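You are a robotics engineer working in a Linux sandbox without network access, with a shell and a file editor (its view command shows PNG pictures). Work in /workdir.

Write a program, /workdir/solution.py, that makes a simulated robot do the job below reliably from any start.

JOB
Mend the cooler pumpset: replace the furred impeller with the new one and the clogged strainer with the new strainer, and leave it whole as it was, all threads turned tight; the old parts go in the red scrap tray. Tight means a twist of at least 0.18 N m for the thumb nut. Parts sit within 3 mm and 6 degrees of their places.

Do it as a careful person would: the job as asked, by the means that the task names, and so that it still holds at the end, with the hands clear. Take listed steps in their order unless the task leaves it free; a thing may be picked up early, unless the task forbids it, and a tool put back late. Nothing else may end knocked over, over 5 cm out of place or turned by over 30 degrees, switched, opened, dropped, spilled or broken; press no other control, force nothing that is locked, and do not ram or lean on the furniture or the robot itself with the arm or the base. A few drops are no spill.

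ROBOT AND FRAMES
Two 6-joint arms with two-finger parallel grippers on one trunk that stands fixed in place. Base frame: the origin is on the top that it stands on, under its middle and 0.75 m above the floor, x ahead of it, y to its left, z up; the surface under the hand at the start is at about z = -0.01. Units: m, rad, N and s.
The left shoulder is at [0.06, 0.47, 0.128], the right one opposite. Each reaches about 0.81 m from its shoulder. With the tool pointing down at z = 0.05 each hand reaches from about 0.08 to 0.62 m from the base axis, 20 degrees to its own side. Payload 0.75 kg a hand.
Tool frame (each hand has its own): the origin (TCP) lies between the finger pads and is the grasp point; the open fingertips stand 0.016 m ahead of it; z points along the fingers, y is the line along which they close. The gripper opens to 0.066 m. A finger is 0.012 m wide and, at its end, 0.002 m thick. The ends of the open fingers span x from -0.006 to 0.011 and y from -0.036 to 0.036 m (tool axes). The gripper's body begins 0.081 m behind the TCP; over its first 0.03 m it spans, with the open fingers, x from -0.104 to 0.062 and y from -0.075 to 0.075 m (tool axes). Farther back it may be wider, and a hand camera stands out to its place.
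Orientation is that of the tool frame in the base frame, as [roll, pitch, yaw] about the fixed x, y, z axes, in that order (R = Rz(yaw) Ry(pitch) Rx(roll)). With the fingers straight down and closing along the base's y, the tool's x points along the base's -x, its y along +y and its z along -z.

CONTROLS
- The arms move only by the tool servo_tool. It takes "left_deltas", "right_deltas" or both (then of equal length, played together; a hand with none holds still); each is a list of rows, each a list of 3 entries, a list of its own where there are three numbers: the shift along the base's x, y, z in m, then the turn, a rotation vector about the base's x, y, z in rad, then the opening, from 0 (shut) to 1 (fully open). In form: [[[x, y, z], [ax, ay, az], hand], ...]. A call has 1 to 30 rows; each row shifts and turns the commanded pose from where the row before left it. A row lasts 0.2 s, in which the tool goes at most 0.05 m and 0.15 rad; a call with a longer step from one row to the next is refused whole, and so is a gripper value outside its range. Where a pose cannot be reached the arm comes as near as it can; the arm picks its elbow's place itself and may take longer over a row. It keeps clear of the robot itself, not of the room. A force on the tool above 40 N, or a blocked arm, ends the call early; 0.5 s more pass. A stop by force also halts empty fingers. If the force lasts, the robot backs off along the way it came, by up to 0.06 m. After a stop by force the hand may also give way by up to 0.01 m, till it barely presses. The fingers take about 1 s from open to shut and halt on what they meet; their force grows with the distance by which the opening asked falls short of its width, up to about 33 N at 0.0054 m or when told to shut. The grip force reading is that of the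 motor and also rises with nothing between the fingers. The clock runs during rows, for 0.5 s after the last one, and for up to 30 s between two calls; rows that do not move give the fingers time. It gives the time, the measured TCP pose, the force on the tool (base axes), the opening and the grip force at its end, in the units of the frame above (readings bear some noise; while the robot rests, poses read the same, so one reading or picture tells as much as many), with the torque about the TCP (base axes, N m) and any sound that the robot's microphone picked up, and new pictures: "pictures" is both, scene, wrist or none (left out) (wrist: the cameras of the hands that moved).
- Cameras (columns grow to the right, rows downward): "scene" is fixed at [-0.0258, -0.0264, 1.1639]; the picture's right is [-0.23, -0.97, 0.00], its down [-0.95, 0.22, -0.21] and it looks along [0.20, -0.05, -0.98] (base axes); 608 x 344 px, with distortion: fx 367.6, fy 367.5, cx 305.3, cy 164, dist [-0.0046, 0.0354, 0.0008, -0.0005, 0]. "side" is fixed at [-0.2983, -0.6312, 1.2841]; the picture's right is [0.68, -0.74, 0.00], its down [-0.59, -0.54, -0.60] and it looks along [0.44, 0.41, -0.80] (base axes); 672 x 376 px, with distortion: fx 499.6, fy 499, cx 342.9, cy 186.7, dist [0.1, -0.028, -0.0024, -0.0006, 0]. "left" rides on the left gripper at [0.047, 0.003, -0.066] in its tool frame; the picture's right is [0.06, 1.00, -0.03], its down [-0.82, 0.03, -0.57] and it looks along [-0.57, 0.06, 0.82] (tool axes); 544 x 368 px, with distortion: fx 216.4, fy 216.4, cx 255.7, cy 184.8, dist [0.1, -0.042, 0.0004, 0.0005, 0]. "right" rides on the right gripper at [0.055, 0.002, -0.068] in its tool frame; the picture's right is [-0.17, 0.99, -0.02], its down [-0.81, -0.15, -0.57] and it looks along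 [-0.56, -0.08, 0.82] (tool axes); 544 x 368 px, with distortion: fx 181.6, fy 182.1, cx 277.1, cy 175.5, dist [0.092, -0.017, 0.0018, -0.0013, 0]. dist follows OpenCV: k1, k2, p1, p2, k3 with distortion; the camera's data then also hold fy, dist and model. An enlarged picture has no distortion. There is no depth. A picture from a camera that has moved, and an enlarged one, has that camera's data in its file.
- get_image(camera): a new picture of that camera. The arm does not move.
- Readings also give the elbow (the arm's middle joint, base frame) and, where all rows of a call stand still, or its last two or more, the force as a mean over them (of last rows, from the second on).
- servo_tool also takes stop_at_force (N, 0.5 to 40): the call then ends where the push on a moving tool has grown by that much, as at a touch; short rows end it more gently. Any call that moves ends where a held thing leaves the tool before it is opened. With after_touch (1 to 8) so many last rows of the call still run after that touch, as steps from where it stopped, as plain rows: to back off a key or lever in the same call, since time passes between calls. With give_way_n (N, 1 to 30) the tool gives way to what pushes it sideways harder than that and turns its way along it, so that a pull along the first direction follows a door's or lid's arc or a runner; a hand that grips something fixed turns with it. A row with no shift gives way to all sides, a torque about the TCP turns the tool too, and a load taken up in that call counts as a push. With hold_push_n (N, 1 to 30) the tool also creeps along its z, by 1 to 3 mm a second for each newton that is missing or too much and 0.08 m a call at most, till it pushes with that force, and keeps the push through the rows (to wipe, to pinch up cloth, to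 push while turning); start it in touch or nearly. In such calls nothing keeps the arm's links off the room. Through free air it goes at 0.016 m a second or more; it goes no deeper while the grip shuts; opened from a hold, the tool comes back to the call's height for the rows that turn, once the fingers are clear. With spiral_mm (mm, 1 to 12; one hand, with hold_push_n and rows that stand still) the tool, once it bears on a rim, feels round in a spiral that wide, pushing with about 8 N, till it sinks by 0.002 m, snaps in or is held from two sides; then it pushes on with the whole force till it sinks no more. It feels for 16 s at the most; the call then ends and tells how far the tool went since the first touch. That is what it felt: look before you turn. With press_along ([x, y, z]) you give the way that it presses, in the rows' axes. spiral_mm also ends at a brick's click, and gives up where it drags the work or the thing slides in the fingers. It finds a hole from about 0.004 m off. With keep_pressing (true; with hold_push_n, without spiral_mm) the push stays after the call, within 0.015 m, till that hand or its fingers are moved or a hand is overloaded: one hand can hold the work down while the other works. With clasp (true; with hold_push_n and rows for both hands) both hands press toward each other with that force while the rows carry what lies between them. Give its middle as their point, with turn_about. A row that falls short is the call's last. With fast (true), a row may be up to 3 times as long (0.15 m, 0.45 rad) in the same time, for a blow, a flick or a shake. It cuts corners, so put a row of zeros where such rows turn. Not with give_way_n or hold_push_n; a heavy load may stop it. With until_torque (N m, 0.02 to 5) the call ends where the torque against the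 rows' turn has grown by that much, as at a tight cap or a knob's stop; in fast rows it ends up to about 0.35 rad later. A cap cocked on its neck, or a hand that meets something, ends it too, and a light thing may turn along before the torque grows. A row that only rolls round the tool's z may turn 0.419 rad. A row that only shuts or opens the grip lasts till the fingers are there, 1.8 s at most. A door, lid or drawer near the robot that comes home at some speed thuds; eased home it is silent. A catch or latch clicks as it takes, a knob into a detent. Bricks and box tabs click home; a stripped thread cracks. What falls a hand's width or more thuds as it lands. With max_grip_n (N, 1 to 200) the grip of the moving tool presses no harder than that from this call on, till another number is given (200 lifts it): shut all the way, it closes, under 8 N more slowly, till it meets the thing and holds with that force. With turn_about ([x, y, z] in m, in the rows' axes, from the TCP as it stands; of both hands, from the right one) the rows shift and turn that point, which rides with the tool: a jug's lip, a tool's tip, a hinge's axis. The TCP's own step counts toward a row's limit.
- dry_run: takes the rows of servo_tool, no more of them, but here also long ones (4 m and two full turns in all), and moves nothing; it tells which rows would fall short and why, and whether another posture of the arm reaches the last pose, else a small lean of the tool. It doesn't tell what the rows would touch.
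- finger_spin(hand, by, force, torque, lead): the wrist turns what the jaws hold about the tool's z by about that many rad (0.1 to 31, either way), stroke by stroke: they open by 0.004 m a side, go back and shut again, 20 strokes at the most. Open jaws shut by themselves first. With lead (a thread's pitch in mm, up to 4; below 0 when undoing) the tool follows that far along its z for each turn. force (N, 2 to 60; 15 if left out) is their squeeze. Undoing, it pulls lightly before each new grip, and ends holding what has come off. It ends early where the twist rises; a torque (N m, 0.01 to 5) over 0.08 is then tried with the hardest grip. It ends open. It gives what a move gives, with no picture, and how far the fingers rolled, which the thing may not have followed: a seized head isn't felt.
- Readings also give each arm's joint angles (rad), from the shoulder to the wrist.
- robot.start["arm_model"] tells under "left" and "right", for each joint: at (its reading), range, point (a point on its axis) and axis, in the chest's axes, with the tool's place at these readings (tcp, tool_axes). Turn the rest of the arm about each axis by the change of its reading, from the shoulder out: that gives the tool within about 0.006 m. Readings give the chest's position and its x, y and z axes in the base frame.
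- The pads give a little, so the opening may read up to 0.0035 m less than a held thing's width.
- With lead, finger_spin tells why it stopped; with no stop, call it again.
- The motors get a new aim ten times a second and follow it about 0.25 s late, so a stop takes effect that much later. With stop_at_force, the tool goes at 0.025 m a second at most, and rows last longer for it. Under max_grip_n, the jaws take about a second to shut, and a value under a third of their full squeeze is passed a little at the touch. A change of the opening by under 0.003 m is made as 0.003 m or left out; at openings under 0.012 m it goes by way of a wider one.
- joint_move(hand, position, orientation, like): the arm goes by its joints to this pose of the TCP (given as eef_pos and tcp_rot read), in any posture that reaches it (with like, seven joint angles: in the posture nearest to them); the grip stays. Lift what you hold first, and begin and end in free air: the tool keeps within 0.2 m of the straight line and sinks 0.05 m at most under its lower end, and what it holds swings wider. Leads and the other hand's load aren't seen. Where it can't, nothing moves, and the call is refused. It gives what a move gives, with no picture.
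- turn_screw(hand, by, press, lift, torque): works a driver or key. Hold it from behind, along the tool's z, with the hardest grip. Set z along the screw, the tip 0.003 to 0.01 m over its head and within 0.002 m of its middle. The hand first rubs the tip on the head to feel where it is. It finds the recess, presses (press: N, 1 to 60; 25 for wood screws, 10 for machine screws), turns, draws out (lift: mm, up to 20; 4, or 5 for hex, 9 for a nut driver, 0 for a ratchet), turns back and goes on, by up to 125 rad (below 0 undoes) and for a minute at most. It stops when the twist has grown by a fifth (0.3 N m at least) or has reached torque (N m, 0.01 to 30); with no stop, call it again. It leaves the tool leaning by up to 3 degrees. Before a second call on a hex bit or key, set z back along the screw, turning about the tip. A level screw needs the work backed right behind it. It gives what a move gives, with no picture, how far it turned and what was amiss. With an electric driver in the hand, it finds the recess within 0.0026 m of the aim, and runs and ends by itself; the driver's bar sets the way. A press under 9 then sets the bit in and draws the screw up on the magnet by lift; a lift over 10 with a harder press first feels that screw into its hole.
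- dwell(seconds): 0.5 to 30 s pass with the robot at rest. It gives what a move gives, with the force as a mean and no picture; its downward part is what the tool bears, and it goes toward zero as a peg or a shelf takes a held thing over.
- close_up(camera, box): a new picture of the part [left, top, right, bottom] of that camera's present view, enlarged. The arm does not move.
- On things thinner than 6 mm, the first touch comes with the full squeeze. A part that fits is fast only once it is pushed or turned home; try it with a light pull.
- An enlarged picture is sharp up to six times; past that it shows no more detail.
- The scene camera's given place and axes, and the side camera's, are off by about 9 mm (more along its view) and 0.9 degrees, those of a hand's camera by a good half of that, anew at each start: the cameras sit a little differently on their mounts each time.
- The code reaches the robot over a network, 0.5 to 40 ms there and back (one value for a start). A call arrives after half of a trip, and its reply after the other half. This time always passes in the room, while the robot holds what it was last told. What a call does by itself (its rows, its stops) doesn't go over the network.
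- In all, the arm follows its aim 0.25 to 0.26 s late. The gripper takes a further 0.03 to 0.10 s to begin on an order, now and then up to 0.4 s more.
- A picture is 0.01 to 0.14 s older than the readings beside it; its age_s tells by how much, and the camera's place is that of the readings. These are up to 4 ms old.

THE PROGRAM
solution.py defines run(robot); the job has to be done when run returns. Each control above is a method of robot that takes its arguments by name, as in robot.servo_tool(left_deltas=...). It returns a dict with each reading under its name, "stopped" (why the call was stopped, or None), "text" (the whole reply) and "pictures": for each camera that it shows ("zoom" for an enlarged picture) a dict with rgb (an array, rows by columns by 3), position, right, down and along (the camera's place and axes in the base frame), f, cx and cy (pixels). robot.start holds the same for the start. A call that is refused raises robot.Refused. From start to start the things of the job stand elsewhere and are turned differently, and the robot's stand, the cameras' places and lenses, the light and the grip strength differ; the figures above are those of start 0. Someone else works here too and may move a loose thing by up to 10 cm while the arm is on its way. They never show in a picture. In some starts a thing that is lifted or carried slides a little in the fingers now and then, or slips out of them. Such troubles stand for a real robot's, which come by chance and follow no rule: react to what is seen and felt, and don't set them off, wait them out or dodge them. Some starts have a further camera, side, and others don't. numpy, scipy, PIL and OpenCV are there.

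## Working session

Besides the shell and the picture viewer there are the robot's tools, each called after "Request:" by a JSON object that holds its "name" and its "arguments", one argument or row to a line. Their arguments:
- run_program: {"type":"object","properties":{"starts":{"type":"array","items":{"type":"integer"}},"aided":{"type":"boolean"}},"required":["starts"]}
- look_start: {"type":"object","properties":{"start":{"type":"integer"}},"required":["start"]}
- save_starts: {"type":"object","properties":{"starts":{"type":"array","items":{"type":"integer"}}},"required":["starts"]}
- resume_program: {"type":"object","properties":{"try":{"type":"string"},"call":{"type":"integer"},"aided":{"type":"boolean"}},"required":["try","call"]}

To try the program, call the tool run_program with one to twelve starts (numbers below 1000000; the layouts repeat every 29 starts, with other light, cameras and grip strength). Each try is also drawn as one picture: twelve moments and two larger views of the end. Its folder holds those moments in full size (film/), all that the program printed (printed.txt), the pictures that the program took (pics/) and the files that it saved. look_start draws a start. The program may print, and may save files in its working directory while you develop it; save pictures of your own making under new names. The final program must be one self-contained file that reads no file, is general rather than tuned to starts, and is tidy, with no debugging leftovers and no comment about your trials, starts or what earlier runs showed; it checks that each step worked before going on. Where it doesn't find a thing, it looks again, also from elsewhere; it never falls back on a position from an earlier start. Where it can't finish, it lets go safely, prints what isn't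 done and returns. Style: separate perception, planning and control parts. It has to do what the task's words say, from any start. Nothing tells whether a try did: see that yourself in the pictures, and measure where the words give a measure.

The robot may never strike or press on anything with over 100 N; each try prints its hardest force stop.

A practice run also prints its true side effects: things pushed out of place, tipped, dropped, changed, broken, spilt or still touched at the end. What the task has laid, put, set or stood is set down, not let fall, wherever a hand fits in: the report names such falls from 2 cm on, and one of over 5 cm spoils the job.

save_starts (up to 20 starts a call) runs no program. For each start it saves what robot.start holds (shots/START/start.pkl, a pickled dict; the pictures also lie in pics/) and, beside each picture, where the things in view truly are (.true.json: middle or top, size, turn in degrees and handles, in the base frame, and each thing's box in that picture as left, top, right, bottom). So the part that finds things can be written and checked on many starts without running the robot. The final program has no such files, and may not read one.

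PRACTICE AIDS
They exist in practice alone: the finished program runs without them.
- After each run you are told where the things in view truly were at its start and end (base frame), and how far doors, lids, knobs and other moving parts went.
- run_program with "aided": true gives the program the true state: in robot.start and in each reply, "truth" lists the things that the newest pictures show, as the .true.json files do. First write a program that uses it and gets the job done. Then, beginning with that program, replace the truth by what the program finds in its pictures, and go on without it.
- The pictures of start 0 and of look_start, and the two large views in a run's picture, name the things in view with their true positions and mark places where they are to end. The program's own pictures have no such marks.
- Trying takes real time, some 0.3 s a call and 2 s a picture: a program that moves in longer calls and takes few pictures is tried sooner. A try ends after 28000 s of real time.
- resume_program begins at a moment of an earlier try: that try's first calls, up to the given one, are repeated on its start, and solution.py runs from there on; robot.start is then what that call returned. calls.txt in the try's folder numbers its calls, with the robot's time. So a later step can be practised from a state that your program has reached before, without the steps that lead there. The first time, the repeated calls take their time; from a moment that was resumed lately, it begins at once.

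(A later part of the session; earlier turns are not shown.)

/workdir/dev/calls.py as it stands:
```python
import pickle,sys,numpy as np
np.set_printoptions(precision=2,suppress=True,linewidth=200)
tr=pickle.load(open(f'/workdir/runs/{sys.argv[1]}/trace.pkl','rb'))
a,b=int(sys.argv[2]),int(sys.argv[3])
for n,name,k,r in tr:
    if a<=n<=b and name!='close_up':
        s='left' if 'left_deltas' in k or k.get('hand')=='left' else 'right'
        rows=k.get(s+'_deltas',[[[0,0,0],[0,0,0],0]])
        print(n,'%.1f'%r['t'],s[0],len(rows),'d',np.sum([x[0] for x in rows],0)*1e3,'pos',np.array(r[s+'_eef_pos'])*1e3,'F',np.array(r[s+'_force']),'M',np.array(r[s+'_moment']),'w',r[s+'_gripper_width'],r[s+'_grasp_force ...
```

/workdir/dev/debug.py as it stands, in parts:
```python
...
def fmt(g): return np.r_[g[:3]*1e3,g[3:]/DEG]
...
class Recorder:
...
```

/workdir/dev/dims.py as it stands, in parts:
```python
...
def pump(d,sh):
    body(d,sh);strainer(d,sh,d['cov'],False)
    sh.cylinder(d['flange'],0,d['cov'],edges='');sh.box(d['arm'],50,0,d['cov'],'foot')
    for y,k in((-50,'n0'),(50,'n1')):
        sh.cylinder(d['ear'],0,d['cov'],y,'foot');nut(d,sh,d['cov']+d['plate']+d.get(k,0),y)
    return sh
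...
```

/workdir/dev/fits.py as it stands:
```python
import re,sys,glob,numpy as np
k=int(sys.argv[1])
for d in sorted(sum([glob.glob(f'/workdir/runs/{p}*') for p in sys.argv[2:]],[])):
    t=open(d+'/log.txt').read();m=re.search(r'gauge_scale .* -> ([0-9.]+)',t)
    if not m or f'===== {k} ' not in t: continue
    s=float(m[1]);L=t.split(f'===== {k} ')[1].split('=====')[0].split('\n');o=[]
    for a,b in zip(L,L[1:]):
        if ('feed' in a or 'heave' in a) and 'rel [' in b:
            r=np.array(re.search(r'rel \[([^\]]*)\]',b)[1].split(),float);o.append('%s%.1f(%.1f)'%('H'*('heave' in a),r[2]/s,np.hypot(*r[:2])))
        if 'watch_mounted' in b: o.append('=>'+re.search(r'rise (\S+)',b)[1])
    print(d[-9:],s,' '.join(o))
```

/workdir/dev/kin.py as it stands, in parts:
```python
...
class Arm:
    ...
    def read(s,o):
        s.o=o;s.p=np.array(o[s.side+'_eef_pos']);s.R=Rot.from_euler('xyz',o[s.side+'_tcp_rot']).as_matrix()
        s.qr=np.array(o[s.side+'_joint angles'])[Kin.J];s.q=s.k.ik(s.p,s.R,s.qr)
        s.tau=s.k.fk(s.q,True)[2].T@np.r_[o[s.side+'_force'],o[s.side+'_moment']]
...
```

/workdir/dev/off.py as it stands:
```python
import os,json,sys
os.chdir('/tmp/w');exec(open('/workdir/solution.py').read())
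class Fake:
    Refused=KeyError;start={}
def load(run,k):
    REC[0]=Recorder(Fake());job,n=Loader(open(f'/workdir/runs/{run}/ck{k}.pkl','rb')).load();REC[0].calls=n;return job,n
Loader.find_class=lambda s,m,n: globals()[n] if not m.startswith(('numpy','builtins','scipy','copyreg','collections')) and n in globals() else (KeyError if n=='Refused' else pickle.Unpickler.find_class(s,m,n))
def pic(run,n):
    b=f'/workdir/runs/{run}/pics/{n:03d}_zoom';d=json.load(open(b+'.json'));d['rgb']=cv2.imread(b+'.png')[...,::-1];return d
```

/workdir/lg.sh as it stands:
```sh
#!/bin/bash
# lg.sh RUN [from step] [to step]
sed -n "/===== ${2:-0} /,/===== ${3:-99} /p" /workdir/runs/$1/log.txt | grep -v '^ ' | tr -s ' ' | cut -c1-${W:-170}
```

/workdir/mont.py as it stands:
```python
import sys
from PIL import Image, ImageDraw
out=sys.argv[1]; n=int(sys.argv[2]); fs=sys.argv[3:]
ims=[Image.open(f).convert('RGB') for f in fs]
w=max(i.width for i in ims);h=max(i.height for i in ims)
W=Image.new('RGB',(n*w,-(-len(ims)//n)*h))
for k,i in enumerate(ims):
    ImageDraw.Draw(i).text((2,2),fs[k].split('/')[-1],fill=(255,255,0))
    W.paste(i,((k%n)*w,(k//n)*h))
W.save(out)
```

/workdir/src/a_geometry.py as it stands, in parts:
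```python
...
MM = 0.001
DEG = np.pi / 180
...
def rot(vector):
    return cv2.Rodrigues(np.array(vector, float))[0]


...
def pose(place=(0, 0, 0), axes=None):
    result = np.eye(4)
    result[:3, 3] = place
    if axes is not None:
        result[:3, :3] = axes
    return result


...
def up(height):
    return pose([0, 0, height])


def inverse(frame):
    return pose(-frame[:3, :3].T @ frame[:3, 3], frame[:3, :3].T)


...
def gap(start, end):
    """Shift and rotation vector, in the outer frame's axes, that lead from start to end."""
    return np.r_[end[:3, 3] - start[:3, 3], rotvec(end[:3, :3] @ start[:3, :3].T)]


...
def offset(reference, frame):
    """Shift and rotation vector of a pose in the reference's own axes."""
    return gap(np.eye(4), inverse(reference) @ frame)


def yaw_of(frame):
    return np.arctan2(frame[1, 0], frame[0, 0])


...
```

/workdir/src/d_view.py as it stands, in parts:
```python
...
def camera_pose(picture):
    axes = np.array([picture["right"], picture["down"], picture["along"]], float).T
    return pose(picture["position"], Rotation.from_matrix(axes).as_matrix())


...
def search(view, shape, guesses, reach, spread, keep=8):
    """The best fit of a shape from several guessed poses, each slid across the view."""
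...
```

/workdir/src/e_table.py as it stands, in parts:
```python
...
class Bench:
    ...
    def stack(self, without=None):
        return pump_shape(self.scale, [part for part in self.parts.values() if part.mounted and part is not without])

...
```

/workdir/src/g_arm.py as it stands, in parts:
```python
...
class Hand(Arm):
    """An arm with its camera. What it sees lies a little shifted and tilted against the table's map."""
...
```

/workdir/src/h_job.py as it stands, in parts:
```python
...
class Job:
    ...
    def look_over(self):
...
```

```bash
cd /workdir; grep -H '!!' runs/024_*/log.txt | grep -v start14 | cut -c10-230; W=150 ./lg.sh 024_start14 0 | head -9; ls runs/024_start14/v00[01]*; grep -h shove runs/024*/log.txt | wc -l; for d in runs/024*; do echo $d $(grep bright $d/log.txt | cut -d' ' -f4-) $(grep cpu $d/log.txt); done
```

```text
start11/log.txt:[360 511] !! TROUBLE the new impeller is not where it was ['run', 'attempt', 'move', 'pick_up', 'watch_loose']
start30/log.txt:[275 388]    !! servo_tool ['stopped in row 3 (left hand): the arm was blocked; the commanded pose is now the measured one']
start30/log.txt:[370 495]    !! servo_tool ['stopped in row 3 (left hand): the force on the tool passed its limit at 40 N (the readings are from after the stop); the commanded pose is now the measured one']
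start30/log.txt:[378 504]    !! servo_tool ['stopped in row 3 (left hand): the force on the tool passed its limit at 40 N (the readings are from after the stop); the commanded pose is now the measured one']
start32/log.txt:[648 827]    !! servo_tool ['stopped in row 3 (left hand): the held thing left the tool; the commanded pose is now the measured one']
start32/log.txt:[648 827] !! TROUBLE the left nut slipped from the fingers ['attempt', 'move', 'pick_up', 'glide', 'send']
start37/log.txt:[461 602]    !! servo_tool ['stopped in row 3 (right hand): the force on the tool passed its limit at 40 N (the readings are from after the stop); the commanded pose is now the measured one']
start41/log.txt:[256 378]    !! servo_tool ['stopped in row 3 (left hand): the arm was blocked; the commanded pose is now the measured one']
start41/log.txt:[272 394]    !! servo_tool ['stopped in row 3 (left hand): the arm was blocked; the commanded pose is now the measured one']
start41/log.txt:[528 701] !! TROUBLE the pump is not where it should be ['move', 'fit_on', 'watch_over_pump', 'watch_pump', 'watch_pump']
start41/log.txt:[764 910] !! TROUBLE the new strainer does not go on ['<module>', 'run', 'attempt', 'move', 'fit_on']
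start41/log.txt:[794 955] !! TROUBLE the new strainer is not where it was ['run', 'attempt', 'move', 'pick_up', 'watch_loose']
start5/log.txt:[423 547]    !! servo_tool ['stopped in row 3 (left hand): the force on the tool passed its limit at 40 N (the readings are from after the stop); the commanded pose is now the measured one']
start9/log.txt:[678 876]    !! servo_tool ['stopped in row 14 (right hand): the force on the tool passed its limit at 40 N (the readings are from after the stop); the commanded pose is now the measured one']
start9/log.txt:[678 876] !! TROUBLE the right hand was stopped in its turn ['run', 'attempt', 'fasten_nut', 'screw_down', 'wind']
[0 0] ===== 0 look over the bench
[3 4] roll 0.008 cmd 0.004 twist -0.04 False
[4 4] calibrate 0.91 [ 41.57 2.48 -54.39]
[7 10] roll -0.003 cmd 0.010 twist 0.07 False
[8 10] calibrate 0.95 [ 50.65 0.09 -66.36]
[14 19] !! TROUBLE the pump is not where it should be ['run', 'attempt', 'look_over', 'meet_pump', 'watch_pump']
[22 32] roll 0.007 cmd 0.001 twist -0.03 False
[23 32] calibrate 0.91 [ 41.51 2.44 -54.31]
[26 36] roll -0.001 cmd 0.007 twist 0.07 False
runs/024_start14/v0004.jpg
runs/024_start14/v0008.jpg
runs/024_start14/v0009.jpg
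runs/024_start14/v0010.jpg
runs/024_start14/v0011.jpg
runs/024_start14/v0014.jpg
13
runs/024_start0 124 n 930 83 n 38 [879 1150] cpu 52.716851939
runs/024_start10 72 n 930 93 n 4 [808 1065] cpu 53.224732652
runs/024_start11 95 n 930 64 n 36 [870 1146] cpu 57.085825165
runs/024_start14 [114 159] cpu 29.91509259
runs/024_start30 77 n 930 38 n 150 80 n 930 136 n 130 [885 1130] cpu 53.027704012
runs/024_start32 76 n 916 53 n 114 [794 1011] cpu 54.109703779
runs/024_start35 92 n 930 105 n 48 [817 1048] cpu 51.288707329
runs/024_start37 104 n 930 43 n 10 91 n 930 0 n 0 90 n 930 0 n 0 91 n 930 105 n 36 [956 1217] cpu 52.131141344
runs/024_start41 66 n 930 0 n 0 73 n 930 0 n 0 66 n 930 0 n 0 71 n 930 0 n 0 [1258 1514] cpu 69.999818049
runs/024_start5 83 n 930 31 n 26 93 n 930 35 n 20 84 n 930 31 n 26 84 n 930 58 n 34 [877 1101] cpu 49.453688187
runs/024_start8 91 n 930 43 n 34 84 n 930 37 n 78 89 n 930 142 n 80 [908 1198] cpu 51.236652808
runs/024_start9 70 n 930 86 n 6 [783 1022] cpu 50.603238415
```

```bash
cd /workdir && python3 mont.py /tmp/m.png 2 runs/024_start14/v0009.jpg runs/024_start14/v0010.jpg runs/024_start14/v0011.jpg runs/024_start14/v0014.jpg; python3 dev/calls.py 024_start14 11 14 q
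```

```text
12 14.6 r 3 d [0. 0. 0.] pos [ 291.4 -522.8  277.5] F [ 1.9 -0.3 -1.7] M [ 0.02 -0.2   0.04] w 0.0661 0.1 q [-0.227, -0.387, 1.794, 0.003, 1.737, -0.002]
13 19.0 r 18 d [ 56.81 409.86 -24.91] pos [ 348.6 -109.4  242.4] F [10.9 14.4  8.1] M [-0.33  0.11 -0.04] w 0.0661 0.1 q [0.895, 0.38, 0.995, 0.0, 1.763, 0.0]
```

View /tmp/m.png

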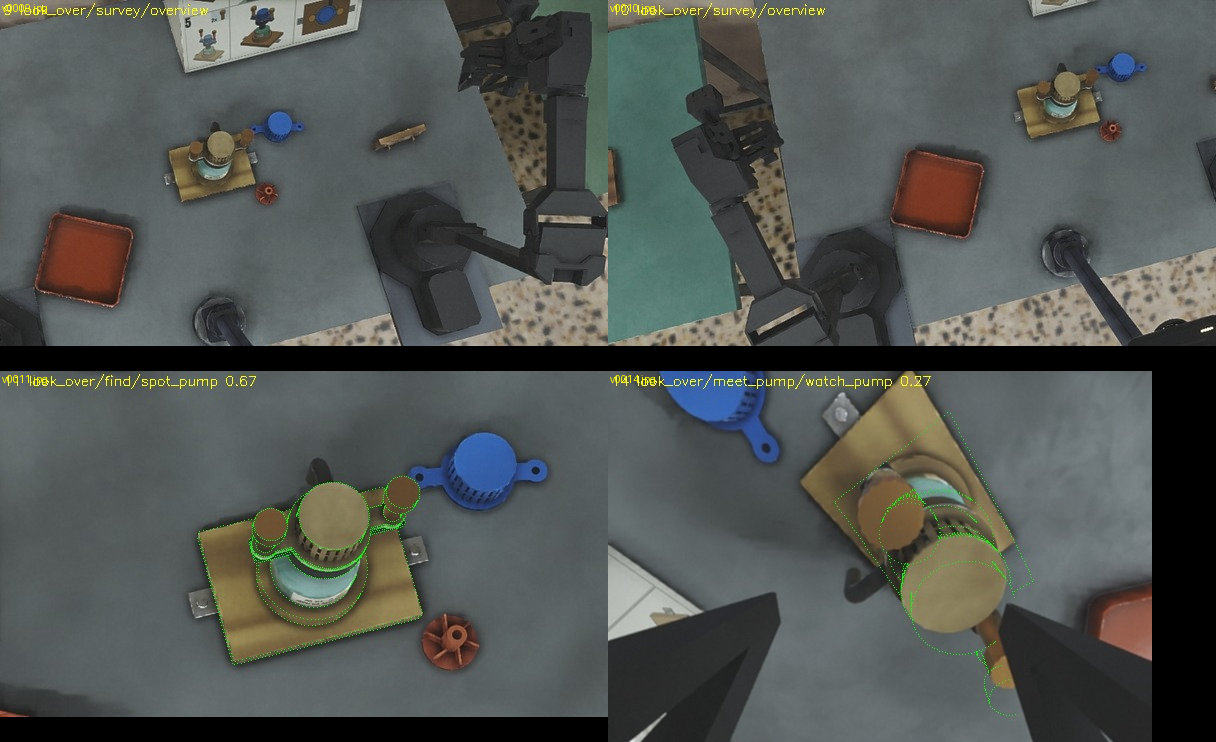

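```bash
cd /workdir && cat >> dev/off.py <<'E'
class Replay:
    """Feeds a recorded run back, call by call."""
    class Refused(Exception): pass
    def __init__(s,run,start=None,n=0):
        s.run=run;s.tr={c:(nm,a,r) for c,nm,a,r in pickle.load(open(f'/workdir/runs/{run}/trace.pkl','rb'))};s.n=n
        s.z=[c for c,(nm,a,r) in s.tr.items() if nm=='close_up']
        s.files=sorted([int(f.split('_')[0]) for f in os.listdir(f'/workdir/runs/{run}/pics') if f.endswith('zoom.png')])
        s.start=pickle.load(open(f'/workdir/shots/{start}/start.pkl','rb')) if start is not None else {}
    def pic(s,c): return pic(s.run,s.files[s.z.index(c)])
    def __getattr__(s,name):
        def call(**k):
            if s.tr[s.n+1][0]==name: s.n+=1
            elif name!='close_up':
                while s.tr[s.n+1][0]!=name: s.n+=1
                s.n+=1
            r=dict(s.tr[s.n][2])
            if name=='close_up': r['pictures']={'zoom':s.pic(s.n)}
            return r
        return call
E
cat > /tmp/t2.py <<'E'
exec(open('/workdir/dev/off.py').read())
REC[0]=r=Recorder(Replay('024_start14',14));job=Job(r)
try: job.look_over()
except Trouble as e: print(e,r.robot.n)
h=job.hands[1];v=VIEWS[-1];st=job.bench.stack();print(job.bench.scale,h.pump[:3,3],yaw_of(h.pump)/DEG)
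print('mount change',fmt(offset(inverse(Hand(r,'right').tool)@camera_pose(h.picture),h.mount)))
G=[up(z*MM)@h.pump@pose(axes=rot(np.array([a,b,y])*DEG)) for z in(-12,0,12) for y in range(-20,21,4) for a in(-8,0,8) for b in (-8,0,8)]
t=time.time();f=search(v,st,G,0.07,(0.02,)*3+(0.1,)*3,12);print(f.support,fmt(gap(h.pump,f.frame)),time.time()-t)
E
python3 /tmp/t2.py; grep -h register runs/024*/log.txt runs/017*/log.txt | tr -s ' ' | cut -d' ' -f4-
```

```text
the pump is not where it should be 14
1.0281180596206538 [ 0.36 -0.09  0.13] -0.7398833873623568
mount change [-5.13 -0.12  2.62  0.25 -0.41 -0.05]
0.6798750165060079 [-23.6   15.51  -3.23  -2.96  -4.02   3.97] 4.329919099807739
left [ 2.97 -3.9 -4.88] [-1.06 -1.48 0.73]
right [-2.97 3.9 -3.69] [ 4.38 -0.09 0.22]
left [6.99 4.44 0.73] [ 2.08 1.88 -1.18]
right [-6.99 -4.44 0.73] [3.59 0.7 1.69]
left [ 0.25 -0.17 -0.98] [-0.67 1.9 -5.62]
right [-0.25 0.17 -0.38] [-0.6 -1.33 0.11]
left [ 2.16 -1.81 1.9 ] [ 2.62 -1.23 -0.01]
right [-2.16 1.81 0.79] [-0.86 0.46 2.61]
left [11.95 2.31 -9.62] [ 6.27 1.89 -2.21]
right [-11.95 -2.31 -2.49] [ 2.38 -0.47 2.01]
left [ 1.29 -5.31 8.43] [-0.94 -1.04 2.99]
right [-1.29 5.31 6.84] [ 0.89 -1.65 2.64]
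left [ 4.82 -3.06 -5.46] [ 1.82 1.45 -2.35]
right [-4.82 3.06 -0.32] [ 1.81 -2.04 -1.09]
left [ 3.2 -5.47 3.45] [-0.57 -0.81 3.21]
right [-3.2 5.47 0.68] [ 0.25 -0.91 3.4 ]
left [-5.28 -4.72 -2.1 ] [-0.6 -0.76 1.52]
right [ 5.28 4.72 -1.33] [-3.39 -2.01 -4.65]
left [ 5.81 -2.39 0.03] [ 1.51 1.22 -2.21]
right [-5.81 2.39 5.98] [ 2.11 -2.4 -0.7 ]
left [ 0.13 -9.17 0.82] [ 1.14 -2.58 -0.04]
right [-0.13 9.17 -3.96] [ 0.18 -1.03 -1.04]
left [ 2.24 -3.93 -4.97] [-1.36 -1.36 0.73]
right [-2.24 3.93 -3.23] [ 4.29 -0.6 0.72]
left [8.64 4.54 1.79] [ 3.02 1.62 -0.77]
right [-8.64 -4.54 1.43] [3.72 0.47 1.91]
left [ 1.47 -0.06 0.48] [-0.85 1.86 -5.8 ]
right [-1.47 0.06 -1.15] [-0.47 -1.23 0.22]
left [-1.42 -6.12 3.21] [-2.28 -0.91 3.73]
right [ 1.42 6.12 -0.27] [ 0.36 -1.07 4.27]
left [-4.24 -0.09 -0.13] [ 0.83 0.2 -3.3 ]
right [4.24 0.09 4.81] [-3.78 0.53 5.08]
left [ 5.52 1.85 -2.71] [ 3.52 -0.01 1.49]
right [-5.52 -1.85 -3.91] [2.89 0.46 1.18]
left [ 2.09 0.27 -3.66] [2.21 0.65 1.17]
right [-2.09 -0.27 -1.81] [ 0.18 0.14 -0.37]
left [-2.95 -6.02 -2.47] [-0.63 -0.37 1.63]
right [ 2.95 6.02 -1.58] [-2.42 -2.38 -4.28]
left [-3.92 6.18 -2.58] [-3.7 0.98 1.59]
right [ 3.92 -6.18 -8.92] [-1.4 1.85 1.62]
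left [ 5.99 -2.47 1.24] [ 1.55 1.24 -2.02]
right [-5.99 2.47 4.66] [ 2.04 -2.74 -0.57]
left [-0.44 -7.52 0.41] [ 1.05 -2.74 -0.21]
right [ 0.44 7.52 -4.6 ] [ 0.21 -1.15 -0.95]
```

```bash
cd /workdir && W=175 ./lg.sh 024_start41 3 4 | grep -v bright | head -16; W=175 ./lg.sh 024_start41 8 9 | head -34
```

```text
[223 330] ===== 3 scrap the clogged strainer
[226 336] plan clogged strainer left cost 8.7 slant 36 to tray [0.15 0.22] yaw 173
[230 350] watch_mounted 0.58 0.72 rise -1.57 [ 0.11 -0.79 0. 0.14 0.18 -0.24] tool [ 0.47 2.79 68.33] [ 24.85 -21.51] w 0.066
[232 352] watch_mounted 0.80 0.76 rise -0.50 [-0.09 -0.09 0. -0.05 0.23 0.03] tool [-7.53 3.33 51.39] [ 24.12 -23.87] w 0.066
[239 360] close_on 56.1 of 58.6 hold [-9.92 0.58 26.82] [33.4 0.12]
[243 363] feed left -1.0 F [-4.1 13.2 -7.5] err [-0.3 0.5 -0.97 0.17 0.09 0.01]
[244 363] watch_held 0.93 0.83 hold [-9.7 -0.11 26.45] [33.13 0.34] rel [-0.14 -1.97 11.9 ] tilt [-0.2 0.06] yaw 0.3
[256 378] !! servo_tool ['stopped in row 3 (left hand): the arm was blocked; the commanded pose is now the measured one']
[257 379] shove F [ 3.5 -9.2 2.1]
[257 379] feed left 0.1 F [ 3.5 -9.2 2.1] err [0. 0. 0.11 0. 0. 0. ]
[259 379] watch_held 0.73 0.84 hold [-11.75 0.37 25.42] [35.77 -1.37] rel [ 1.01 -6.23 5.42] tilt [ 5.07 -2.8 ] yaw -1.5
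[272 394] !! servo_tool ['stopped in row 3 (left hand): the arm was blocked; the commanded pose is now the measured one']
[273 396] shove F [ 1.1 -6.3 3.6]
[277 399] feed left -4.9 F [-3.9 14.3 -7.3] err [-0.5 0.6 -4.9 0.03 0.12 0.25]
[279 399] watch_held 0.89 0.83 hold [-11.1 0.06 26.11] [33.02 -0.36] rel [ 1.81 -7.89 18.07] tilt [ 1.61 -1.08] yaw -2.8
[287 410] shove F [ 2.4 -8.2 1.4]
[506 662] ===== 8 fit the new strainer
[510 667] spot_part new strainer True 0.85 [442.8 -42.51 -5.09 1.03]
[510 667] plan new strainer left cost 10.0 slant 36 to pump [ 0.31 -0.1 ] yaw 126
[514 679] watch_loose 0.87 [-9.06 2.6 1.12 -0.28 0.76 0.02] map [433.44 -37.66 -4.03]
[516 681] watch_loose 0.88 [ 2.09 2.01 -0.4 0.18 0.12 0.09] map [435.58 -37.15 -4.44]
[522 687] close_on 55.7 of 58.6 hold [-11.8 -0.69 26.51] [33.83 0.19]
[524 688] watch_held 0.84 hold [-12.45 0.13 25.99] [33.87 0.34] 
[528 701] !! TROUBLE the pump is not where it should be ['move', 'fit_on', 'watch_over_pump', 'watch_pump', 'watch_pump']
[534 723] watch_held 0.87 hold [-12.54 0.14 26.05] [33.8 0.41] 
[544 733] feed left 16.4 F [ 6.5 -2.1 11.2] err [ -0.57 -0.1 -16.35 0.05 -0.28 -0.37]
[548 737] watch_loose 0.83 [-0.65 0.78 -0.7 1.8 0.72 0.16] map [377.59 137.17 -6.32]
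[554 745] spot_part new strainer True 0.85 [384.69 131.57 -4.42 1.43]
[554 745] plan new strainer left cost 8.2 slant -36 to pump [ 0.31 -0.1 ] yaw -39
[558 756] watch_loose 0.85 [-7.71 3.45 -1.48 1.18 -0.33 0.4 ] map [376.85 137.46 -5.83]
[560 757] watch_loose 0.70 [ 1.35 0.73 0.03 0.79 -0.15 0.33] map [378.14 136.77 -5.88]
[563 761] close_on 56.1 of 58.6 hold [15.78 0.79 26.15] [-33.73 -0.04]
[565 762] watch_held 0.74 hold [16.02 0.07 25.29] [-33.35 -0.19] 
[567 769] watch_held 0.71 0.66 hold [16.53 -0.01 24.84] [-34.21 0.54] rel [ 1.67 1.91 45.57] tilt [ 1.87 -1.74] yaw 3.5
[569 770] watch_held 0.72 0.65 hold [16.59 -0.04 24.74] [-34.36 0.42] rel [-1.14 -0.26 25.73] tilt [ 0.12 -0.04] yaw -0.0
[571 771] watch_held 0.68 0.66 hold [16.45 0.03 24.98] [-34.07 0.39] rel [-0.24 -0.21 22.42] tilt [-0.66 0.05] yaw 0.3
[576 776] feed left 3.5 F [-1.8 4.9 -1. ] err [ 0.37 -0.38 -3.5 0.22 -0.06 0.05]
[577 776] watch_held 0.69 0.65 hold [16.77 -0.06 24.51] [-34.91 0.56] rel [-1.37 1.22 16.83] tilt [ 1.55 -0.36] yaw 0.6
[581 780] feed left -0.0 F [-2.3 7.7 -4.9] err [ 0.3 0.4 -0.01 0.11 -0.08 0.1 ]
[582 780] watch_held 0.75 0.66 hold [16.74 -0.02 24.55] [-34.9 0.46] rel [-1.47 -0.25 22.64] tilt [ 1.3 -0.55] yaw 0.3
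[584 781] watch_held 0.71 0.64 hold [16.84 -0.01 24.47] [-35.04 0.42] rel [-1.04 -0.53 23.91] tilt [ 0.58 -0.32] yaw 0.3
[587 783] watch_held 0.70 0.63 hold [16.78 0. 24.61] [-34.95 0.4 ] rel [-0.02 0.33 21.47] tilt [-0.51 -0.07] yaw -0.2
[589 785] feed left 8.7 F [ 1.8 -7.8 4.5] err [ 0.16 -0.15 -8.73 0.21 0.3 -0.25]
[590 785] watch_held 0.69 0.66 hold [16.79 -0.03 24.51] [-34.96 0.47] rel [-0.51 -0.37 21.27] tilt [-0.48 0.54] yaw -0.1
[594 789] feed left -4.1 F [-4.6 17. -7.6] err [-0.7 -0.5 -4.1 -0.07 0.05 -0.36]
[595 789] watch_held 0.65 0.66 hold [16.83 0. 24.52] [-35.01 0.52] rel [ 0.13 0.11 31.23] tilt [-0.48 0.44] yaw 0.1
[597 790] watch_held 0.67 0.64 hold [16.84 0.01 24.51] [-35.02 0.47] rel [ 0.61 -0.03 25.01] tilt [ 0.08 -0.11] yaw 0.2
[599 791] watch_held 0.69 0.64 hold [16.84 -0.05 24.45] [-35.03 0.52] rel [-0.18 -0.81 22.96] tilt [ 0.21 -0.34] yaw -0.2
[604 796] feed left 4.1 F [ 2.8 -13.1 10.4] err [-0.07 -0.05 -4.08 0.33 0.27 -0.03]
[605 796] watch_held 0.69 0.64 hold [17.11 -0.01 24.15] [-35.88 0.53] rel [-0.56 0.57 16.91] tilt [ 0.88 -0.43] yaw 0.9
```

```bash
cd /workdir && grep -h ' plan ' runs/017_start12/log.txt runs/024_start41/log.txt | tr -s ' '| grep strainer; python3 dev/fits.py 8 024; python3 dev/fits.py 6 024; python3 mont.py /tmp/m.png 2 runs/024_start41/v0244.jpg runs/024_start41/v0528.jpg runs/024_start41/v0605.jpg runs/024_start41/v0794.jpg; python3 dev/calls.py 024_start41 598 604 q
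```

```text
[224 332] plan clogged strainer left cost 8.6 slant -24 to tray [0.15 0.22] yaw -24
[534 676] plan new strainer right cost 12.1 slant 0 to pump [ 0.3 -0.1] yaw -10
[226 336] plan clogged strainer left cost 8.7 slant 36 to tray [0.15 0.22] yaw 173
[510 667] plan new strainer left cost 10.0 slant 36 to pump [ 0.31 -0.1 ] yaw 126
[554 745] plan new strainer left cost 8.2 slant -36 to pump [ 0.31 -0.1 ] yaw -39
[788 942] plan new strainer left cost 8.0 slant -36 to pump [ 0.31 -0.1 ] yaw -39
[805 970] plan new strainer left cost 7.9 slant -36 to pump [ 0.31 -0.1 ] yaw -39
24_start0 1.0211 15.4(2.7) 24.1(1.7) 8.0(1.1) 0.0(0.8) =>0.37
4_start10 1.0747 10.3(0.1) -0.3(0.4) =>-0.11
4_start11 1.0729 18.8(0.9) 24.3(1.7) 6.2(1.1) 3.9(1.1) H-0.6(0.8) =>-0.27
4_start30 0.9687 10.4(0.3) 0.2(1.0) =>0.02
4_start32 1.0029 9.6(0.9) -0.2(0.6) =>-0.20
4_start35 1.0906 9.1(1.1) -0.6(1.1) =>-0.25
4_start37 0.98 19.1(0.3) 26.6(1.6) 19.8(0.7) 27.2(1.4) 18.8(1.6) 24.9(1.2) 6.6(0.9) 0.6(0.9) =>-0.44
4_start41 1.1267 14.9(1.8) 20.1(1.5) 18.9(0.6) 27.7(0.2) 15.0(0.8) 22.2(1.3) 18.0(0.7) 23.4(1.7) 15.6(1.4) 21.0(1.0) 20.7(1.6) 26.0(2.1) 20.2(0.9) 28.4(2.8) 16.0(2.2) 22.4(2.7) 17.8(2.9) 22.7(4.2) 15.3(1.3) 20.9(0.8) 21.2(2.1) 27.1(3.1) 17.3(2.5) 22.6(4.5) 14.7(1.7) 19.2(0.6) 15.3(1.8) 21.4(0.4) 16.0(1.5) 20.5(0.6) 17.2(1.2) 20.6(1.0) 19.3(0.3) 27.8(0.5) 16.7(1.8) 21.9(2.1) 17.2(0.2) 23.6(0.9) 16.6(0.9) 22.0(0.4) 11.0(1.3) 0.0(0.7) =>0.90
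24_start5 1.0971 9.9(0.2) -0.1(0.7) =>-1.52
24_start8 0.9622 10.9(0.4) 0.1(0.6) =>-0.10
24_start9 1.0626 13.6(0.3) 20.0(0.3) 10.2(0.2) -0.1(0.9) =>-0.03
24_start0 1.0211 26.8(2.4) 34.1(3.5) 14.3(0.7) 13.3(0.8) H0.4(0.6) =>0.76
4_start10 1.0747 17.3(0.5) H9.0(0.2) 8.9(0.1) H0.2(0.1) =>2.21
4_start11 1.0729 14.9(0.5) 11.7(0.3) H-0.3(0.0) =>0.92
4_start30 0.9687 14.9(0.3) H3.8(0.2) 3.7(0.3) H0.2(0.5) =>0.18
4_start32 1.0029 13.6(0.4) 12.6(0.2) H-0.4(0.2) =>0.97
4_start35 1.0906 16.5(0.9) H10.6(1.1) 10.6(1.1) H-0.1(0.5) =>1.50
4_start37 0.98 20.9(1.9) 28.8(1.4) 14.0(0.4) 12.9(0.6) H0.9(0.8) =>0.71
4_start41 1.1267 14.7(0.3) 12.1(0.5) H0.1(0.2) =>0.85
24_start5 1.0971 16.0(0.6) H8.1(0.3) 8.1(0.5) H-0.1(0.6) =>0.76
24_start8 0.9622 12.5(0.3) 10.5(1.2) H-1.6(1.9) =>0.08
24_start9 1.0626 14.5(0.2) 13.0(0.4) H0.3(0.3) =>0.85
598 791.2 l 2 d [-0.94  0.66 -5.96] pos [ 302.3 -101.2  197.9] F [ 0.1 -4.9  6.2] M [0.29 0.   0.02] w 0.0557 28.0 q [1.269, 0.571, 0.974, -0.367, 1.04, 0.691]
600 792.3 l 2 d [-1.68  1.56 10.17] pos [ 302.1 -100.9  191.9] F [  6.2 -19.8   7.7] M [0.19 0.17 0.12] w 0.0557 27.9 q [1.269, 0.571, 0.991, -0.37, 1.026, 0.698]
601 793.2 l 2 d [-0.07 -0.01 -2.75] pos [ 302.1 -100.7  191.7] F [  4.7 -18.    8.9] M [0.36 0.23 0.12] w 0.0557 27.0 q [1.272, 0.565, 1.007, -0.384, 1.012, 0.709]
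602 794.2 l 2 d [-0.07 -0.07 -2.44] pos [ 302.1 -100.7  191.6] F [  4.4 -17.8   9.4] M [0.39 0.21 0.11] w 0.0557 27.6 q [1.272, 0.562, 1.014, -0.386, 1.005, 0.71]
603 795.2 l 2 d [-0.06 -0.06 -2.31] pos [ 302.1 -100.6  191.6] F [  4.9 -17.3   9.9] M [0.33 0.26 0.11] w 0.0557 27.9 q [1.272, 0.56, 1.019, -0.387, 0.998, 0.714]
604 796.1 l 2 d [-0.06 -0.09 -2.19] pos [ 302.  -100.6  191.5] F [  2.8 -13.1  10.4] M [ 0.1   0.06 -0.13] w 0.0557 27.7 q [1.272, 0.56, 1.021, -0.387, 0.998, 0.719]
```

View /tmp/m.png

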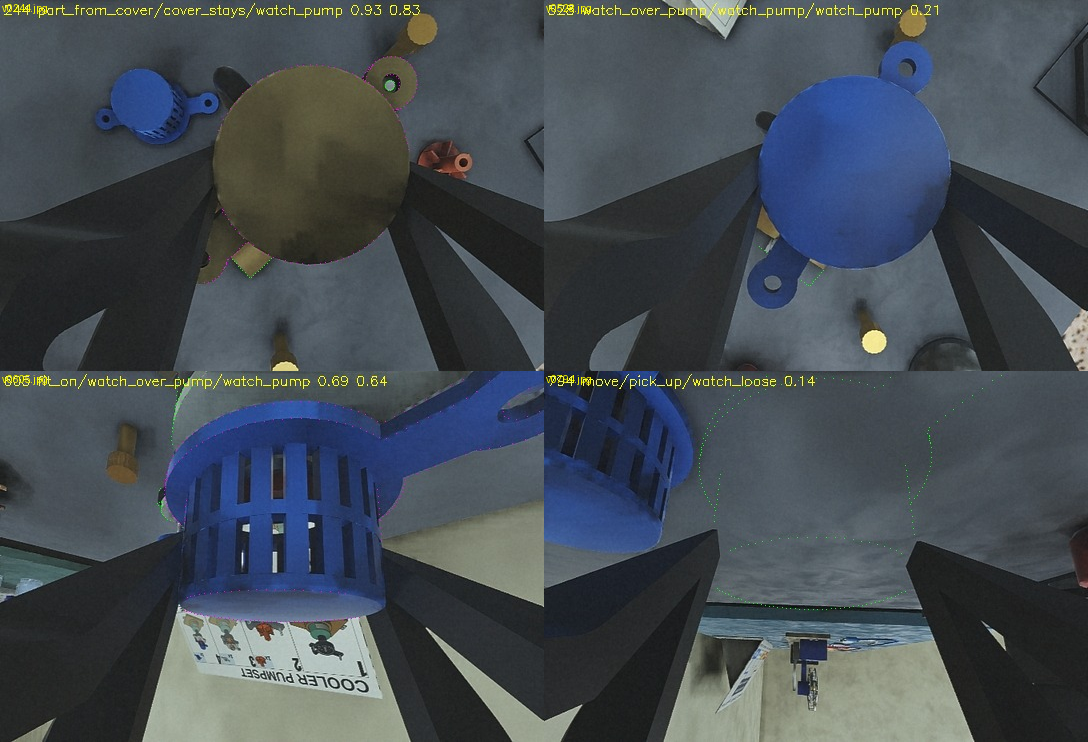

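```bash
cd /workdir && W=150 ./lg.sh 024_start37 8 9 | grep -E 'feed|plan' | head -4; cat dev/hv.py; n=$(./lg.sh 024_start37 8 9 | grep feed | head -1 | cut -c2-4); python3 dev/calls.py 024_start37 $((n-8)) $((n+14)) q | cut -c1-200 | sed -E 's/ M \[[^]]*\] w [0-9. ]*/ /' | tr -s ' '
```

```text
[515 663] plan new strainer right cost 3.5 slant 12 to pump [0.31 0.06] yaw -143
[536 704] feed left 8.0 F [-3.4 -5.7 -4.6] err [ 0.8 0.73 -8.02 0.03 0.11 0.35]
[541 708] feed left -0.9 F [-12. -25.8 -10.5] err [ 0.5 1.2 -0.9 0.41 -0.21 0.17]
[549 712] feed left 9.3 F [-0.2 -3.4 -2.9] err [-0.6 1.59 -9.34 -0.09 -0.05 0.34]
import sys,pickle
sys.path.insert(0,'/workdir/dev')
from lib import *
run,a,b=sys.argv[1],int(sys.argv[2]),int(sys.argv[3])
tr=pickle.load(open(f'/workdir/runs/{run}/trace.pkl','rb'))
st=pickle.load(open(sorted(glob.glob('/workdir/shots/*/start.pkl'))[0],'rb'))
q0=None;cmd=None
for n,name,k,r in tr:
    if a<=n<=b and name=='servo_tool':
        s='left' if 'left_deltas' in k else 'right'
        class R: start=st
        if q0 is None: A=Arm(R,s)
        A._read(r)
        if q0 is None: q0=A.angles;p0=A.tool[:3,3].copy();cmd=A.tool.copy();J=A.model.jacobian(A.angles,(0,0,-A.model.hand));u=A.model.wrist(A.tool)*[1,1,0];print('q',q0,'r',length(u));u/=length(u);print('Jr',u@J[:3,1:3],'Jz',J[2,1:3])
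        else:
            for row in k[s+'_deltas']: cmd=nudged(cmd,np.r_[row[0],row[1]])
        d=(A.tool[:3,3]-p0)*1e3
        print(n,'r %.1f z %.1f'%(d@u,d[2]),'Fr %.0f Fz %.0f'%(A.force@u,A.force[2]),'dq',np.round((A.angles-q0)[[1,2,4]]*1e3),'lead',np.round((A.model.solve(cmd)-A.angles)[[1,2,4]]*1e3),'eff',A.effort[[1,2,4]],'STOP' if r['stopped'] else '')
        if r['stopped']: cmd=A.tool.copy()
528 693.5 r 30 d [-35.19 119.53 1.88] pos [334.9 -42.7 197. ] F [ -9.4 -15.9 -7. ] q [0.995, 0.358, 1.204, 0.01, 1.342, -1.016]
529 699.2 r 26 d [-27.86 94.68 2.71] pos [307.3 55. 198.6] F [-0.1 -4.3 -0.3] q [1.152, 0.744, 0.543, -0.065, 1.627, -2.587]
531 701.0 r 5 d [-3.89 2.29 -6.19] pos [304.3 59. 171.8] F [13. 29.5 7.5] q [1.161, 0.702, 0.712, -0.068, 1.489, -2.615]
533 702.0 r 2 d [-0.84 -1.94 -3.66] pos [303.7 57.4 168.5] F [13.2 29.6 7.8] q [1.162, 0.691, 0.744, -0.07, 1.471, -2.59]
535 703.0 r 2 d [ 1.07 0.61 -6.22] pos [302.8 57. 167.6] F [-4.1 -9. -6.2] q [1.159, 0.688, 0.75, -0.058, 1.47, -2.59]
536 703.9 r 2 d [ 0.75 0.64 -2.43] pos [303.4 57.3 168.8] F [-3.4 -5.7 -4.6] q [1.157, 0.688, 0.747, -0.058, 1.468, -2.592]
538 704.9 r 2 d [-1.12 -0.18 -2.91] pos [303.5 57.4 169.8] F [ 6.2 12.8 5.7] q [1.157, 0.688, 0.744, -0.056, 1.471, -2.592]
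539 705.8 r 2 d [ 0.55 1.32 -5.02] pos [303.2 56.6 172.6] F [ -7.4 -17.7 -6.1] q [1.157, 0.693, 0.724, -0.056, 1.492, -2.592]
540 706.7 r 2 d [0.02 0.02 1.87] pos [303.1 56.3 174.6] F [-11.3 -26.4 -9.7] q [1.157, 0.695, 0.714, -0.056, 1.501, -2.592]
541 707.6 r 2 d [ 0. -0.03 2.53] pos [303. 56.2 176.7] F [-12. -25.8 -10.5] q [1.157, 0.696, 0.705, -0.056, 1.51, -2.592]
543 708.7 r 2 d [-1.78 -3.38 17.79] pos [302.6 57.1 174.1] F [12.4 29.3 7.3] q [1.164, 0.686, 0.735, -0.07, 1.48, -2.597]
545 709.7 r 2 d [ 2.35 -1.03 -5.31] pos [304.5 55.7 169.2] F [12.4 29.4 6.7] q [1.157, 0.682, 0.756, -0.061, 1.466, -2.599]
546 710.6 r 2 d [-0.73 1.18 -0.01] pos [303.5 56.5 168.9] F [12.6 29. 7.1] q [1.155, 0.677, 0.768, -0.054, 1.454, -2.594]
548 711.6 r 2 d [ 0.12 0.98 -7.1 ] pos [303.9 55.3 170. ] F [ 1.4 1. -1.5] q [1.155, 0.677, 0.764, -0.059, 1.459, -2.588]
549 712.5 r 2 d [-0.29 1.15 -2.34] pos [303.8 55.8 170. ] F [-0.2 -3.4 -2.9] q [1.157, 0.675, 0.764, -0.059, 1.457, -2.587]
```

```bash
cd /workdir && grep -A0 -E '^\[(66[0-9]|67[0-9]|68[0-9]) ' runs/024_start9/log.txt | tr -s ' ' | cut -c1-170; python3 dev/calls.py 024_start9 668 680 q | tr -s ' '; grep -E '^\[(6[345][0-9]|66[0-9]) ' runs/024_start32/log.txt | tr -s ' ' | cut -c1-150
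```

```text
[661 851] watch_mounted 0.61 0.71 rise 5.29 [-1.34 -0.92 0. 0.11 0.58 -0.08] tool [ 0.53 -0.64 76.23] [11.59 3.26] w 0.0346
[661 851] ===== 12 turn the left nut tight
[665 860] watch_mounted 0.62 0.72 rise 6.08 [-0.24 -0.26 0. 0.23 -0.42 -0.01] tool [-0.05 1.84 95.23] [3.6 5.38] w 0.0346
[668 863] watch_mounted 0.60 0.70 rise 5.99 [-0.26 -0.43 0. 0.22 -0.44 -0. ] tool [ 2.25 2.25 69.26] [1.64 3.12] w 0.0346
[671 866] roll -2.704 cmd -2.698 twist -0.01 False
[675 871] close_on 25.1 of 25.9 hold [-2.63 -0.03 52.86] [ 0.92 -0.28]
[677 873] feed left 8.1 F [14.4 25.5 9.5] err [ 0. 0.1 -8.1 -0.36 0.04 -0.01]
[678 876] !! servo_tool ['stopped in row 14 (right hand): the force on the tool passed its limit at 40 N (the readings are from after the stop); the commanded pose is now
[678 876] roll 1.921 cmd 1.922 twist 0.02 True
[678 876] !! TROUBLE the right hand was stopped in its turn ['run', 'attempt', 'fasten_nut', 'screw_down', 'wind']
[688 903] watch_mounted 0.64 0.77 rise 5.39 [-0.23 -0.8 0. -0.21 -0.57 0. ] tool [ 0.01 -0.93 96.6 ] [3.95 5.36] w 0.0361
669 863.9 r 2 d [-2.57 -1.56 4.48] pos [344.9 -10.7 214.3] F [-11.2 -18.3 -9.8] M [ 0.28 -0.1 0.03] w 0.0346 0.0 q [1.018, 0.738, 0.48, -0.005, 1.857, -2.716]
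670 865.0 r 3 d [0. 0. 0.] pos [344.9 -10.7 214.3] F [-10. -17.8 -8. ] M [ 0.29 -0.12 -0.01] w 0.0346 0.0 q [1.018, 0.738, 0.48, -0.005, 1.857, -2.716]
671 866.1 r 3 d [-0.58 -0.49 7.81] pos [345.2 -9.9 214.3] F [ -8.2 -14.4 -10.9] M [ 0.27 -0.27 -0.01] w 0.0346 0.1 q [1.019, 0.738, 0.48, -0.009, 1.855, -2.705]
672 867.2 r 3 d [ 1.63 2.28 -38.06] pos [344. -8.1 186. ] F [-11.5 -16.6 -6.7] M [ 0.26 -0.22 -0.04] w 0.0346 0.0 q [1.019, 0.768, 0.522, 0.002, 1.838, -2.697]
673 868.2 r 2 d [ 1.4 -0.59 3.5 ] pos [345.1 -9. 188. ] F [-13.3 -23.5 -9.8] M [ 0.34 -0.12 0.04] w 0.0346 0.0 q [1.019, 0.775, 0.503, -0.005, 1.852, -2.695]
674 869.1 r 2 d [ 0.43 -1.16 11.34] pos [346.6 -8.3 189.5] F [ 7.3 11.8 5.6] M [-0.31 0.08 -0.05] w 0.0346 0.1 q [1.018, 0.775, 0.496, -0.007, 1.848, -2.697]
675 871.0 r 3 d [0. 0. 0.] pos [346. -8.5 192.7] F [6.1 8.6 8.3] M [-0.22 -0.02 -0.05] w 0.0251 10.0 q [1.018, 0.77, 0.494, -0.003, 1.85, -2.697]
676 872.0 r 2 d [-0.27 -1.32 13.98] pos [346.1 -8.6 192.8] F [15.7 25.9 9.3] M [-0.46 0.11 -0.1 ] w 0.0251 10.2 q [1.016, 0.764, 0.506, 0.0, 1.841, -2.697]
677 872.9 r 2 d [ 0.01 0.04 -1.19] pos [346. -8.6 192.8] F [14.4 25.5 9.5] M [-0.47 0.09 -0.06] w 0.0251 9.4 q [1.016, 0.757, 0.517, 0.0, 1.834, -2.697]
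678 876.1 r 16 d [ 0.01 0.02 -0.14] pos [343.7 -10.5 197.3] F [-2.1 -2.8 0.2] M [-0.25 0.15 0.02] w 0.0251 10.3 q [1.019, 0.744, 0.529, -0.005, 1.838, 1.92]
679 877.0 l 2 d [-1.88 -0.63 0.76] pos [290.9 519.4 279.9] F [6. 1.7 4.8] M [0.05 0.14 0. ] w 0.0315 0.1 q [-0.211, -0.391, 1.789, 0.0, 1.745, -0.215]
680 878.2 l 3 d [0. 0. 0.] pos [290.9 519.4 279.9] F [7.4 0.2 5. ] M [0.05 0.12 0.01] w 0.0315 0.1 q [-0.211, -0.391, 1.789, 0.0, 1.745, -0.215]
[630 798] watch_mounted 0.78 0.70 rise -0.16 [-0.15 0.19 -0. 1.18 0.47 -0.02] tool [-0.93 0.74 45.53] [0.4 0.17] w 0.0235
[633 802] ===== 11 put the left nut on
[637 809] spot_part left nut True 0.90 [180.12 162.71 -5.42 4.71]
[637 809] plan left nut left cost 0.1 slant 0 to pump [0.23 0.03] yaw 6
[640 818] watch_loose 0.72 [ 3.61 -1.12 5.44 -3.62 4.1 -0.64] map [174.27 154.24 -0.57]
[644 822] watch_loose 0.57 [-6.16 0.71 -2.07 0.26 0.36 0.34] map [171.18 156.72 -1.56]
[647 826] close_on 23.5 of 24.5 hold [ 0.54 -0.9 46.03] [-0.1 0.05]
[648 827] !! servo_tool ['stopped in row 3 (left hand): the held thing left the tool; the commanded pose is now the measured one']
[648 827] !! TROUBLE the left nut slipped from the fingers ['attempt', 'move', 'pick_up', 'glide', 'send']
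[657 840] spot_part left nut True 0.91 [177.53 166.19 -5.42 4.78]
[657 840] plan left nut left cost 0.1 slant 0 to pump [0.23 0.03] yaw 6
[660 849] watch_loose 0.74 [ 2.26 -1.74 8.93 -2.51 4.28 -6.39] map [170.74 157.29 3.26]
[662 851] watch_loose 0.60 [-3.6 1.08 -5.4 -0. 1.05 -1.74] map [169.33 159.92 -1.86]
[666 857] close_on 23.5 of 24.5 hold [ 0.77 -0.09 44.65] [-0.14 -0.12]
[668 858] watch_held 0.61 hold [ 5.28 -1.01 44.49] [0.03 1.83] 
```

```bash
cd /workdir && python3 dev/hv.py 024_start37 529 572; python3 mont.py /tmp/m.png 2 runs/024_start32/v0637.jpg runs/024_start32/v0644.jpg runs/024_start32/v0662.jpg runs/024_start32/v0668.jpg; python3 dev/calls.py 024_start32 644 650
```

```text
q [ 1.15  0.94  0.34 -0.06  1.63 -2.59] r 0.5351492023442652
Jr [0.26 0.08] Jz [-0.54 -0.29]
529 r 0.0 z 0.0 Fr -4 Fz -0 dq [0. 0. 0.] lead [0. 0. 0.] eff [ 1.32  0.48 -0.18] 
531 r 2.4 z -26.8 Fr 32 Fz 8 dq [ -43.  173. -139.] lead [-32.  -6.   5.] eff [-3.35  0.79 -0.32] 
533 r 0.7 z -30.1 Fr 32 Fz 8 dq [ -55.  205. -157.] lead [-31.  -9.  11.] eff [-3.11  1.11 -0.29] 
535 r -0.0 z -31.0 Fr -10 Fz -6 dq [ -57.  211. -159.] lead [-17. -16.  11.] eff [-0.24 -0.89  0.16] 
536 r 0.5 z -29.8 Fr -7 Fz -5 dq [ -55.  203. -155.] lead [-16.  -6.   1.] eff [-0.45 -0.83 -0.14] 
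538 r 0.6 z -28.8 Fr 14 Fz 6 dq [ -57.  203. -156.] lead [ -5. -16.  16.] eff [ 0.05  1.25 -0.25] 
539 r -0.2 z -26.0 Fr -19 Fz -6 dq [ -51.  183. -135.] lead [ 11. -18.  10.] eff [ 2.07 -0.37  0.15] 
540 r -0.5 z -24.0 Fr -29 Fz -10 dq [ -49.  172. -124.] lead [ 13. -23.  12.] eff [ 2.64 -0.76  0.31] 
541 r -0.7 z -21.9 Fr -28 Fz -10 dq [ -48.  162. -116.] lead [ 16. -29.  16.] eff [ 2.18 -0.97  0.28] 
543 r 0.0 z -24.5 Fr 32 Fz 7 dq [ -61.  198. -150.] lead [-36.   1.   3.] eff [-3.42  0.86 -0.29] 
545 r -0.5 z -29.4 Fr 32 Fz 7 dq [ -62.  215. -161.] lead [-34.  -1.   3.] eff [-3.59  0.86 -0.27] 
546 r -0.2 z -29.7 Fr 32 Fz 7 dq [ -69.  229. -175.] lead [-27. -14.  13.] eff [-3.32  1.03 -0.29] 
548 r -1.1 z -28.6 Fr 1 Fz -2 dq [ -68.  223. -165.] lead [-13. -14.   7.] eff [-0.63 -0.19 -0.08] 
549 r -0.7 z -28.6 Fr -3 Fz -3 dq [ -68.  222. -167.] lead [-10. -12.   4.] eff [-0.49 -0.63 -0.29] 
551 r -1.2 z -28.2 Fr -5 Fz -2 dq [ -68.  222. -164.] lead [ -3. -20.  14.] eff [ 0.45 -0.14 -0.01] 
552 r -1.4 z -23.8 Fr -29 Fz -10 dq [ -56.  185. -131.] lead [ 5. -5. -1.] eff [ 2.8  -0.75  0.33] 
553 r -1.3 z -23.8 Fr -18 Fz -6 dq [ -56.  184. -131.] lead [  9. -19.  11.] eff [ 1.75 -0.38  0.23] 
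554 r -1.2 z -21.7 Fr -28 Fz -10 dq [ -53.  172. -122.] lead [ 11. -22.  14.] eff [ 2.26 -0.96  0.26] 
556 r -0.4 z -20.8 Fr 1 Fz 3 dq [ -53.  170. -125.] lead [-1.  2. -1.] eff [ 1.99  1.09 -0.29] 
558 r -0.2 z -29.2 Fr 31 Fz 7 dq [ -80.  249. -193.] lead [-30. -11.  11.] eff [-3.35  1.04 -0.29] 
559 r -0.2 z -29.3 Fr 13 Fz -0 dq [ -78.  246. -190.] lead [-31.  -9.   6.] eff [-2.89 -0.34 -0.12] 
560 r -0.2 z -29.4 Fr 7 Fz -3 dq [ -78.  247. -191.] lead [-31.  -9.   1.] eff [-2.34 -0.59  0.05] 
561 r 1.9 z -26.8 Fr 26 Fz 6 dq [ -80.  244. -200.] lead [-29.  -6.   4.] eff [-2.64  0.95 -0.31] 
562 r 0.4 z -30.7 Fr 29 Fz 6 dq [ -81.  256. -202.] lead [-28.  -7.   7.] eff [-2.94  1.16 -0.14] 
563 r 0.4 z -30.7 Fr 26 Fz 5 dq [ -81.  256. -202.] lead [-27.  -7.   7.] eff [-2.76  0.93 -0.21] 
564 r 0.1 z -31.2 Fr 4 Fz -4 dq [ -80.  256. -200.] lead [-28.  -6.   5.] eff [-2.32 -0.76  0.3 ] 
566 r -0.7 z -29.5 Fr -18 Fz -10 dq [ -82.  252. -193.] lead [ -7. -19.  13.] eff [ 0.09 -1.55  0.25] 
568 r 0.1 z -29.8 Fr 18 Fz 7 dq [ -80.  252. -197.] lead [-11.  -4.   5.] eff [-0.36  1.46 -0.32] 
569 r -0.4 z -25.6 Fr -28 Fz -9 dq [ -80.  237. -182.] lead [  7. -11.   3.] eff [ 2.93 -0.85  0.3 ] 
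570 r -0.4 z -23.7 Fr -28 Fz -9 dq [ -77.  226. -173.] lead [  8. -14.   5.] eff [ 2.62 -0.95  0.29] 
572 r 1.0 z -26.7 Fr -28 Fz -9 dq [ -46.  177. -135.] lead [ 0.  0. -2.] eff [ 2.69 -0.7   0.29] 
645 823.4 l 3 d [ -6.84   2.26 -38.04] pos [186.5 161.8  34.2] F [ 1.1 -1.4  6.9] M [0.28 0.06 0.02] w 0.0384 0.2 q 
646 824.3 l 2 d [ 1.5  -2.97  6.95] pos [185.9 162.7  34.2] F [ 1.5 -1.9 -1.8] M [-0.02  0.06  0.  ] w 0.0384 0.0 q 
647 825.6 l 3 d [0. 0. 0.] pos [186.  162.8  34.2] F [-0.8  2.2 -0.8] M [-0.29  0.    0.02] w 0.0235 33.2 q 
648 827.4 l 3 d [ 0.3  -1.07 27.18] pos [186.3 165.   54.7] F [ 1.9 -1.1  0.9] M [0.25 0.11 0.02] w 0.0 23.6 q 
649 828.3 l 2 d [ 0.88 -0.2   1.7 ] pos [186.3 164.9  54.7] F [-1.2  0.  -1.4] M [-0.07  0.05  0.05] w 0.0 22.8 q 
650 829.6 l 3 d [0. 0. 0.] pos [186.5 165.   54.7] F [-0.1 -0.9 -0.9] M [-0.04  0.09  0.05] w 0.008 0.1 q 
```

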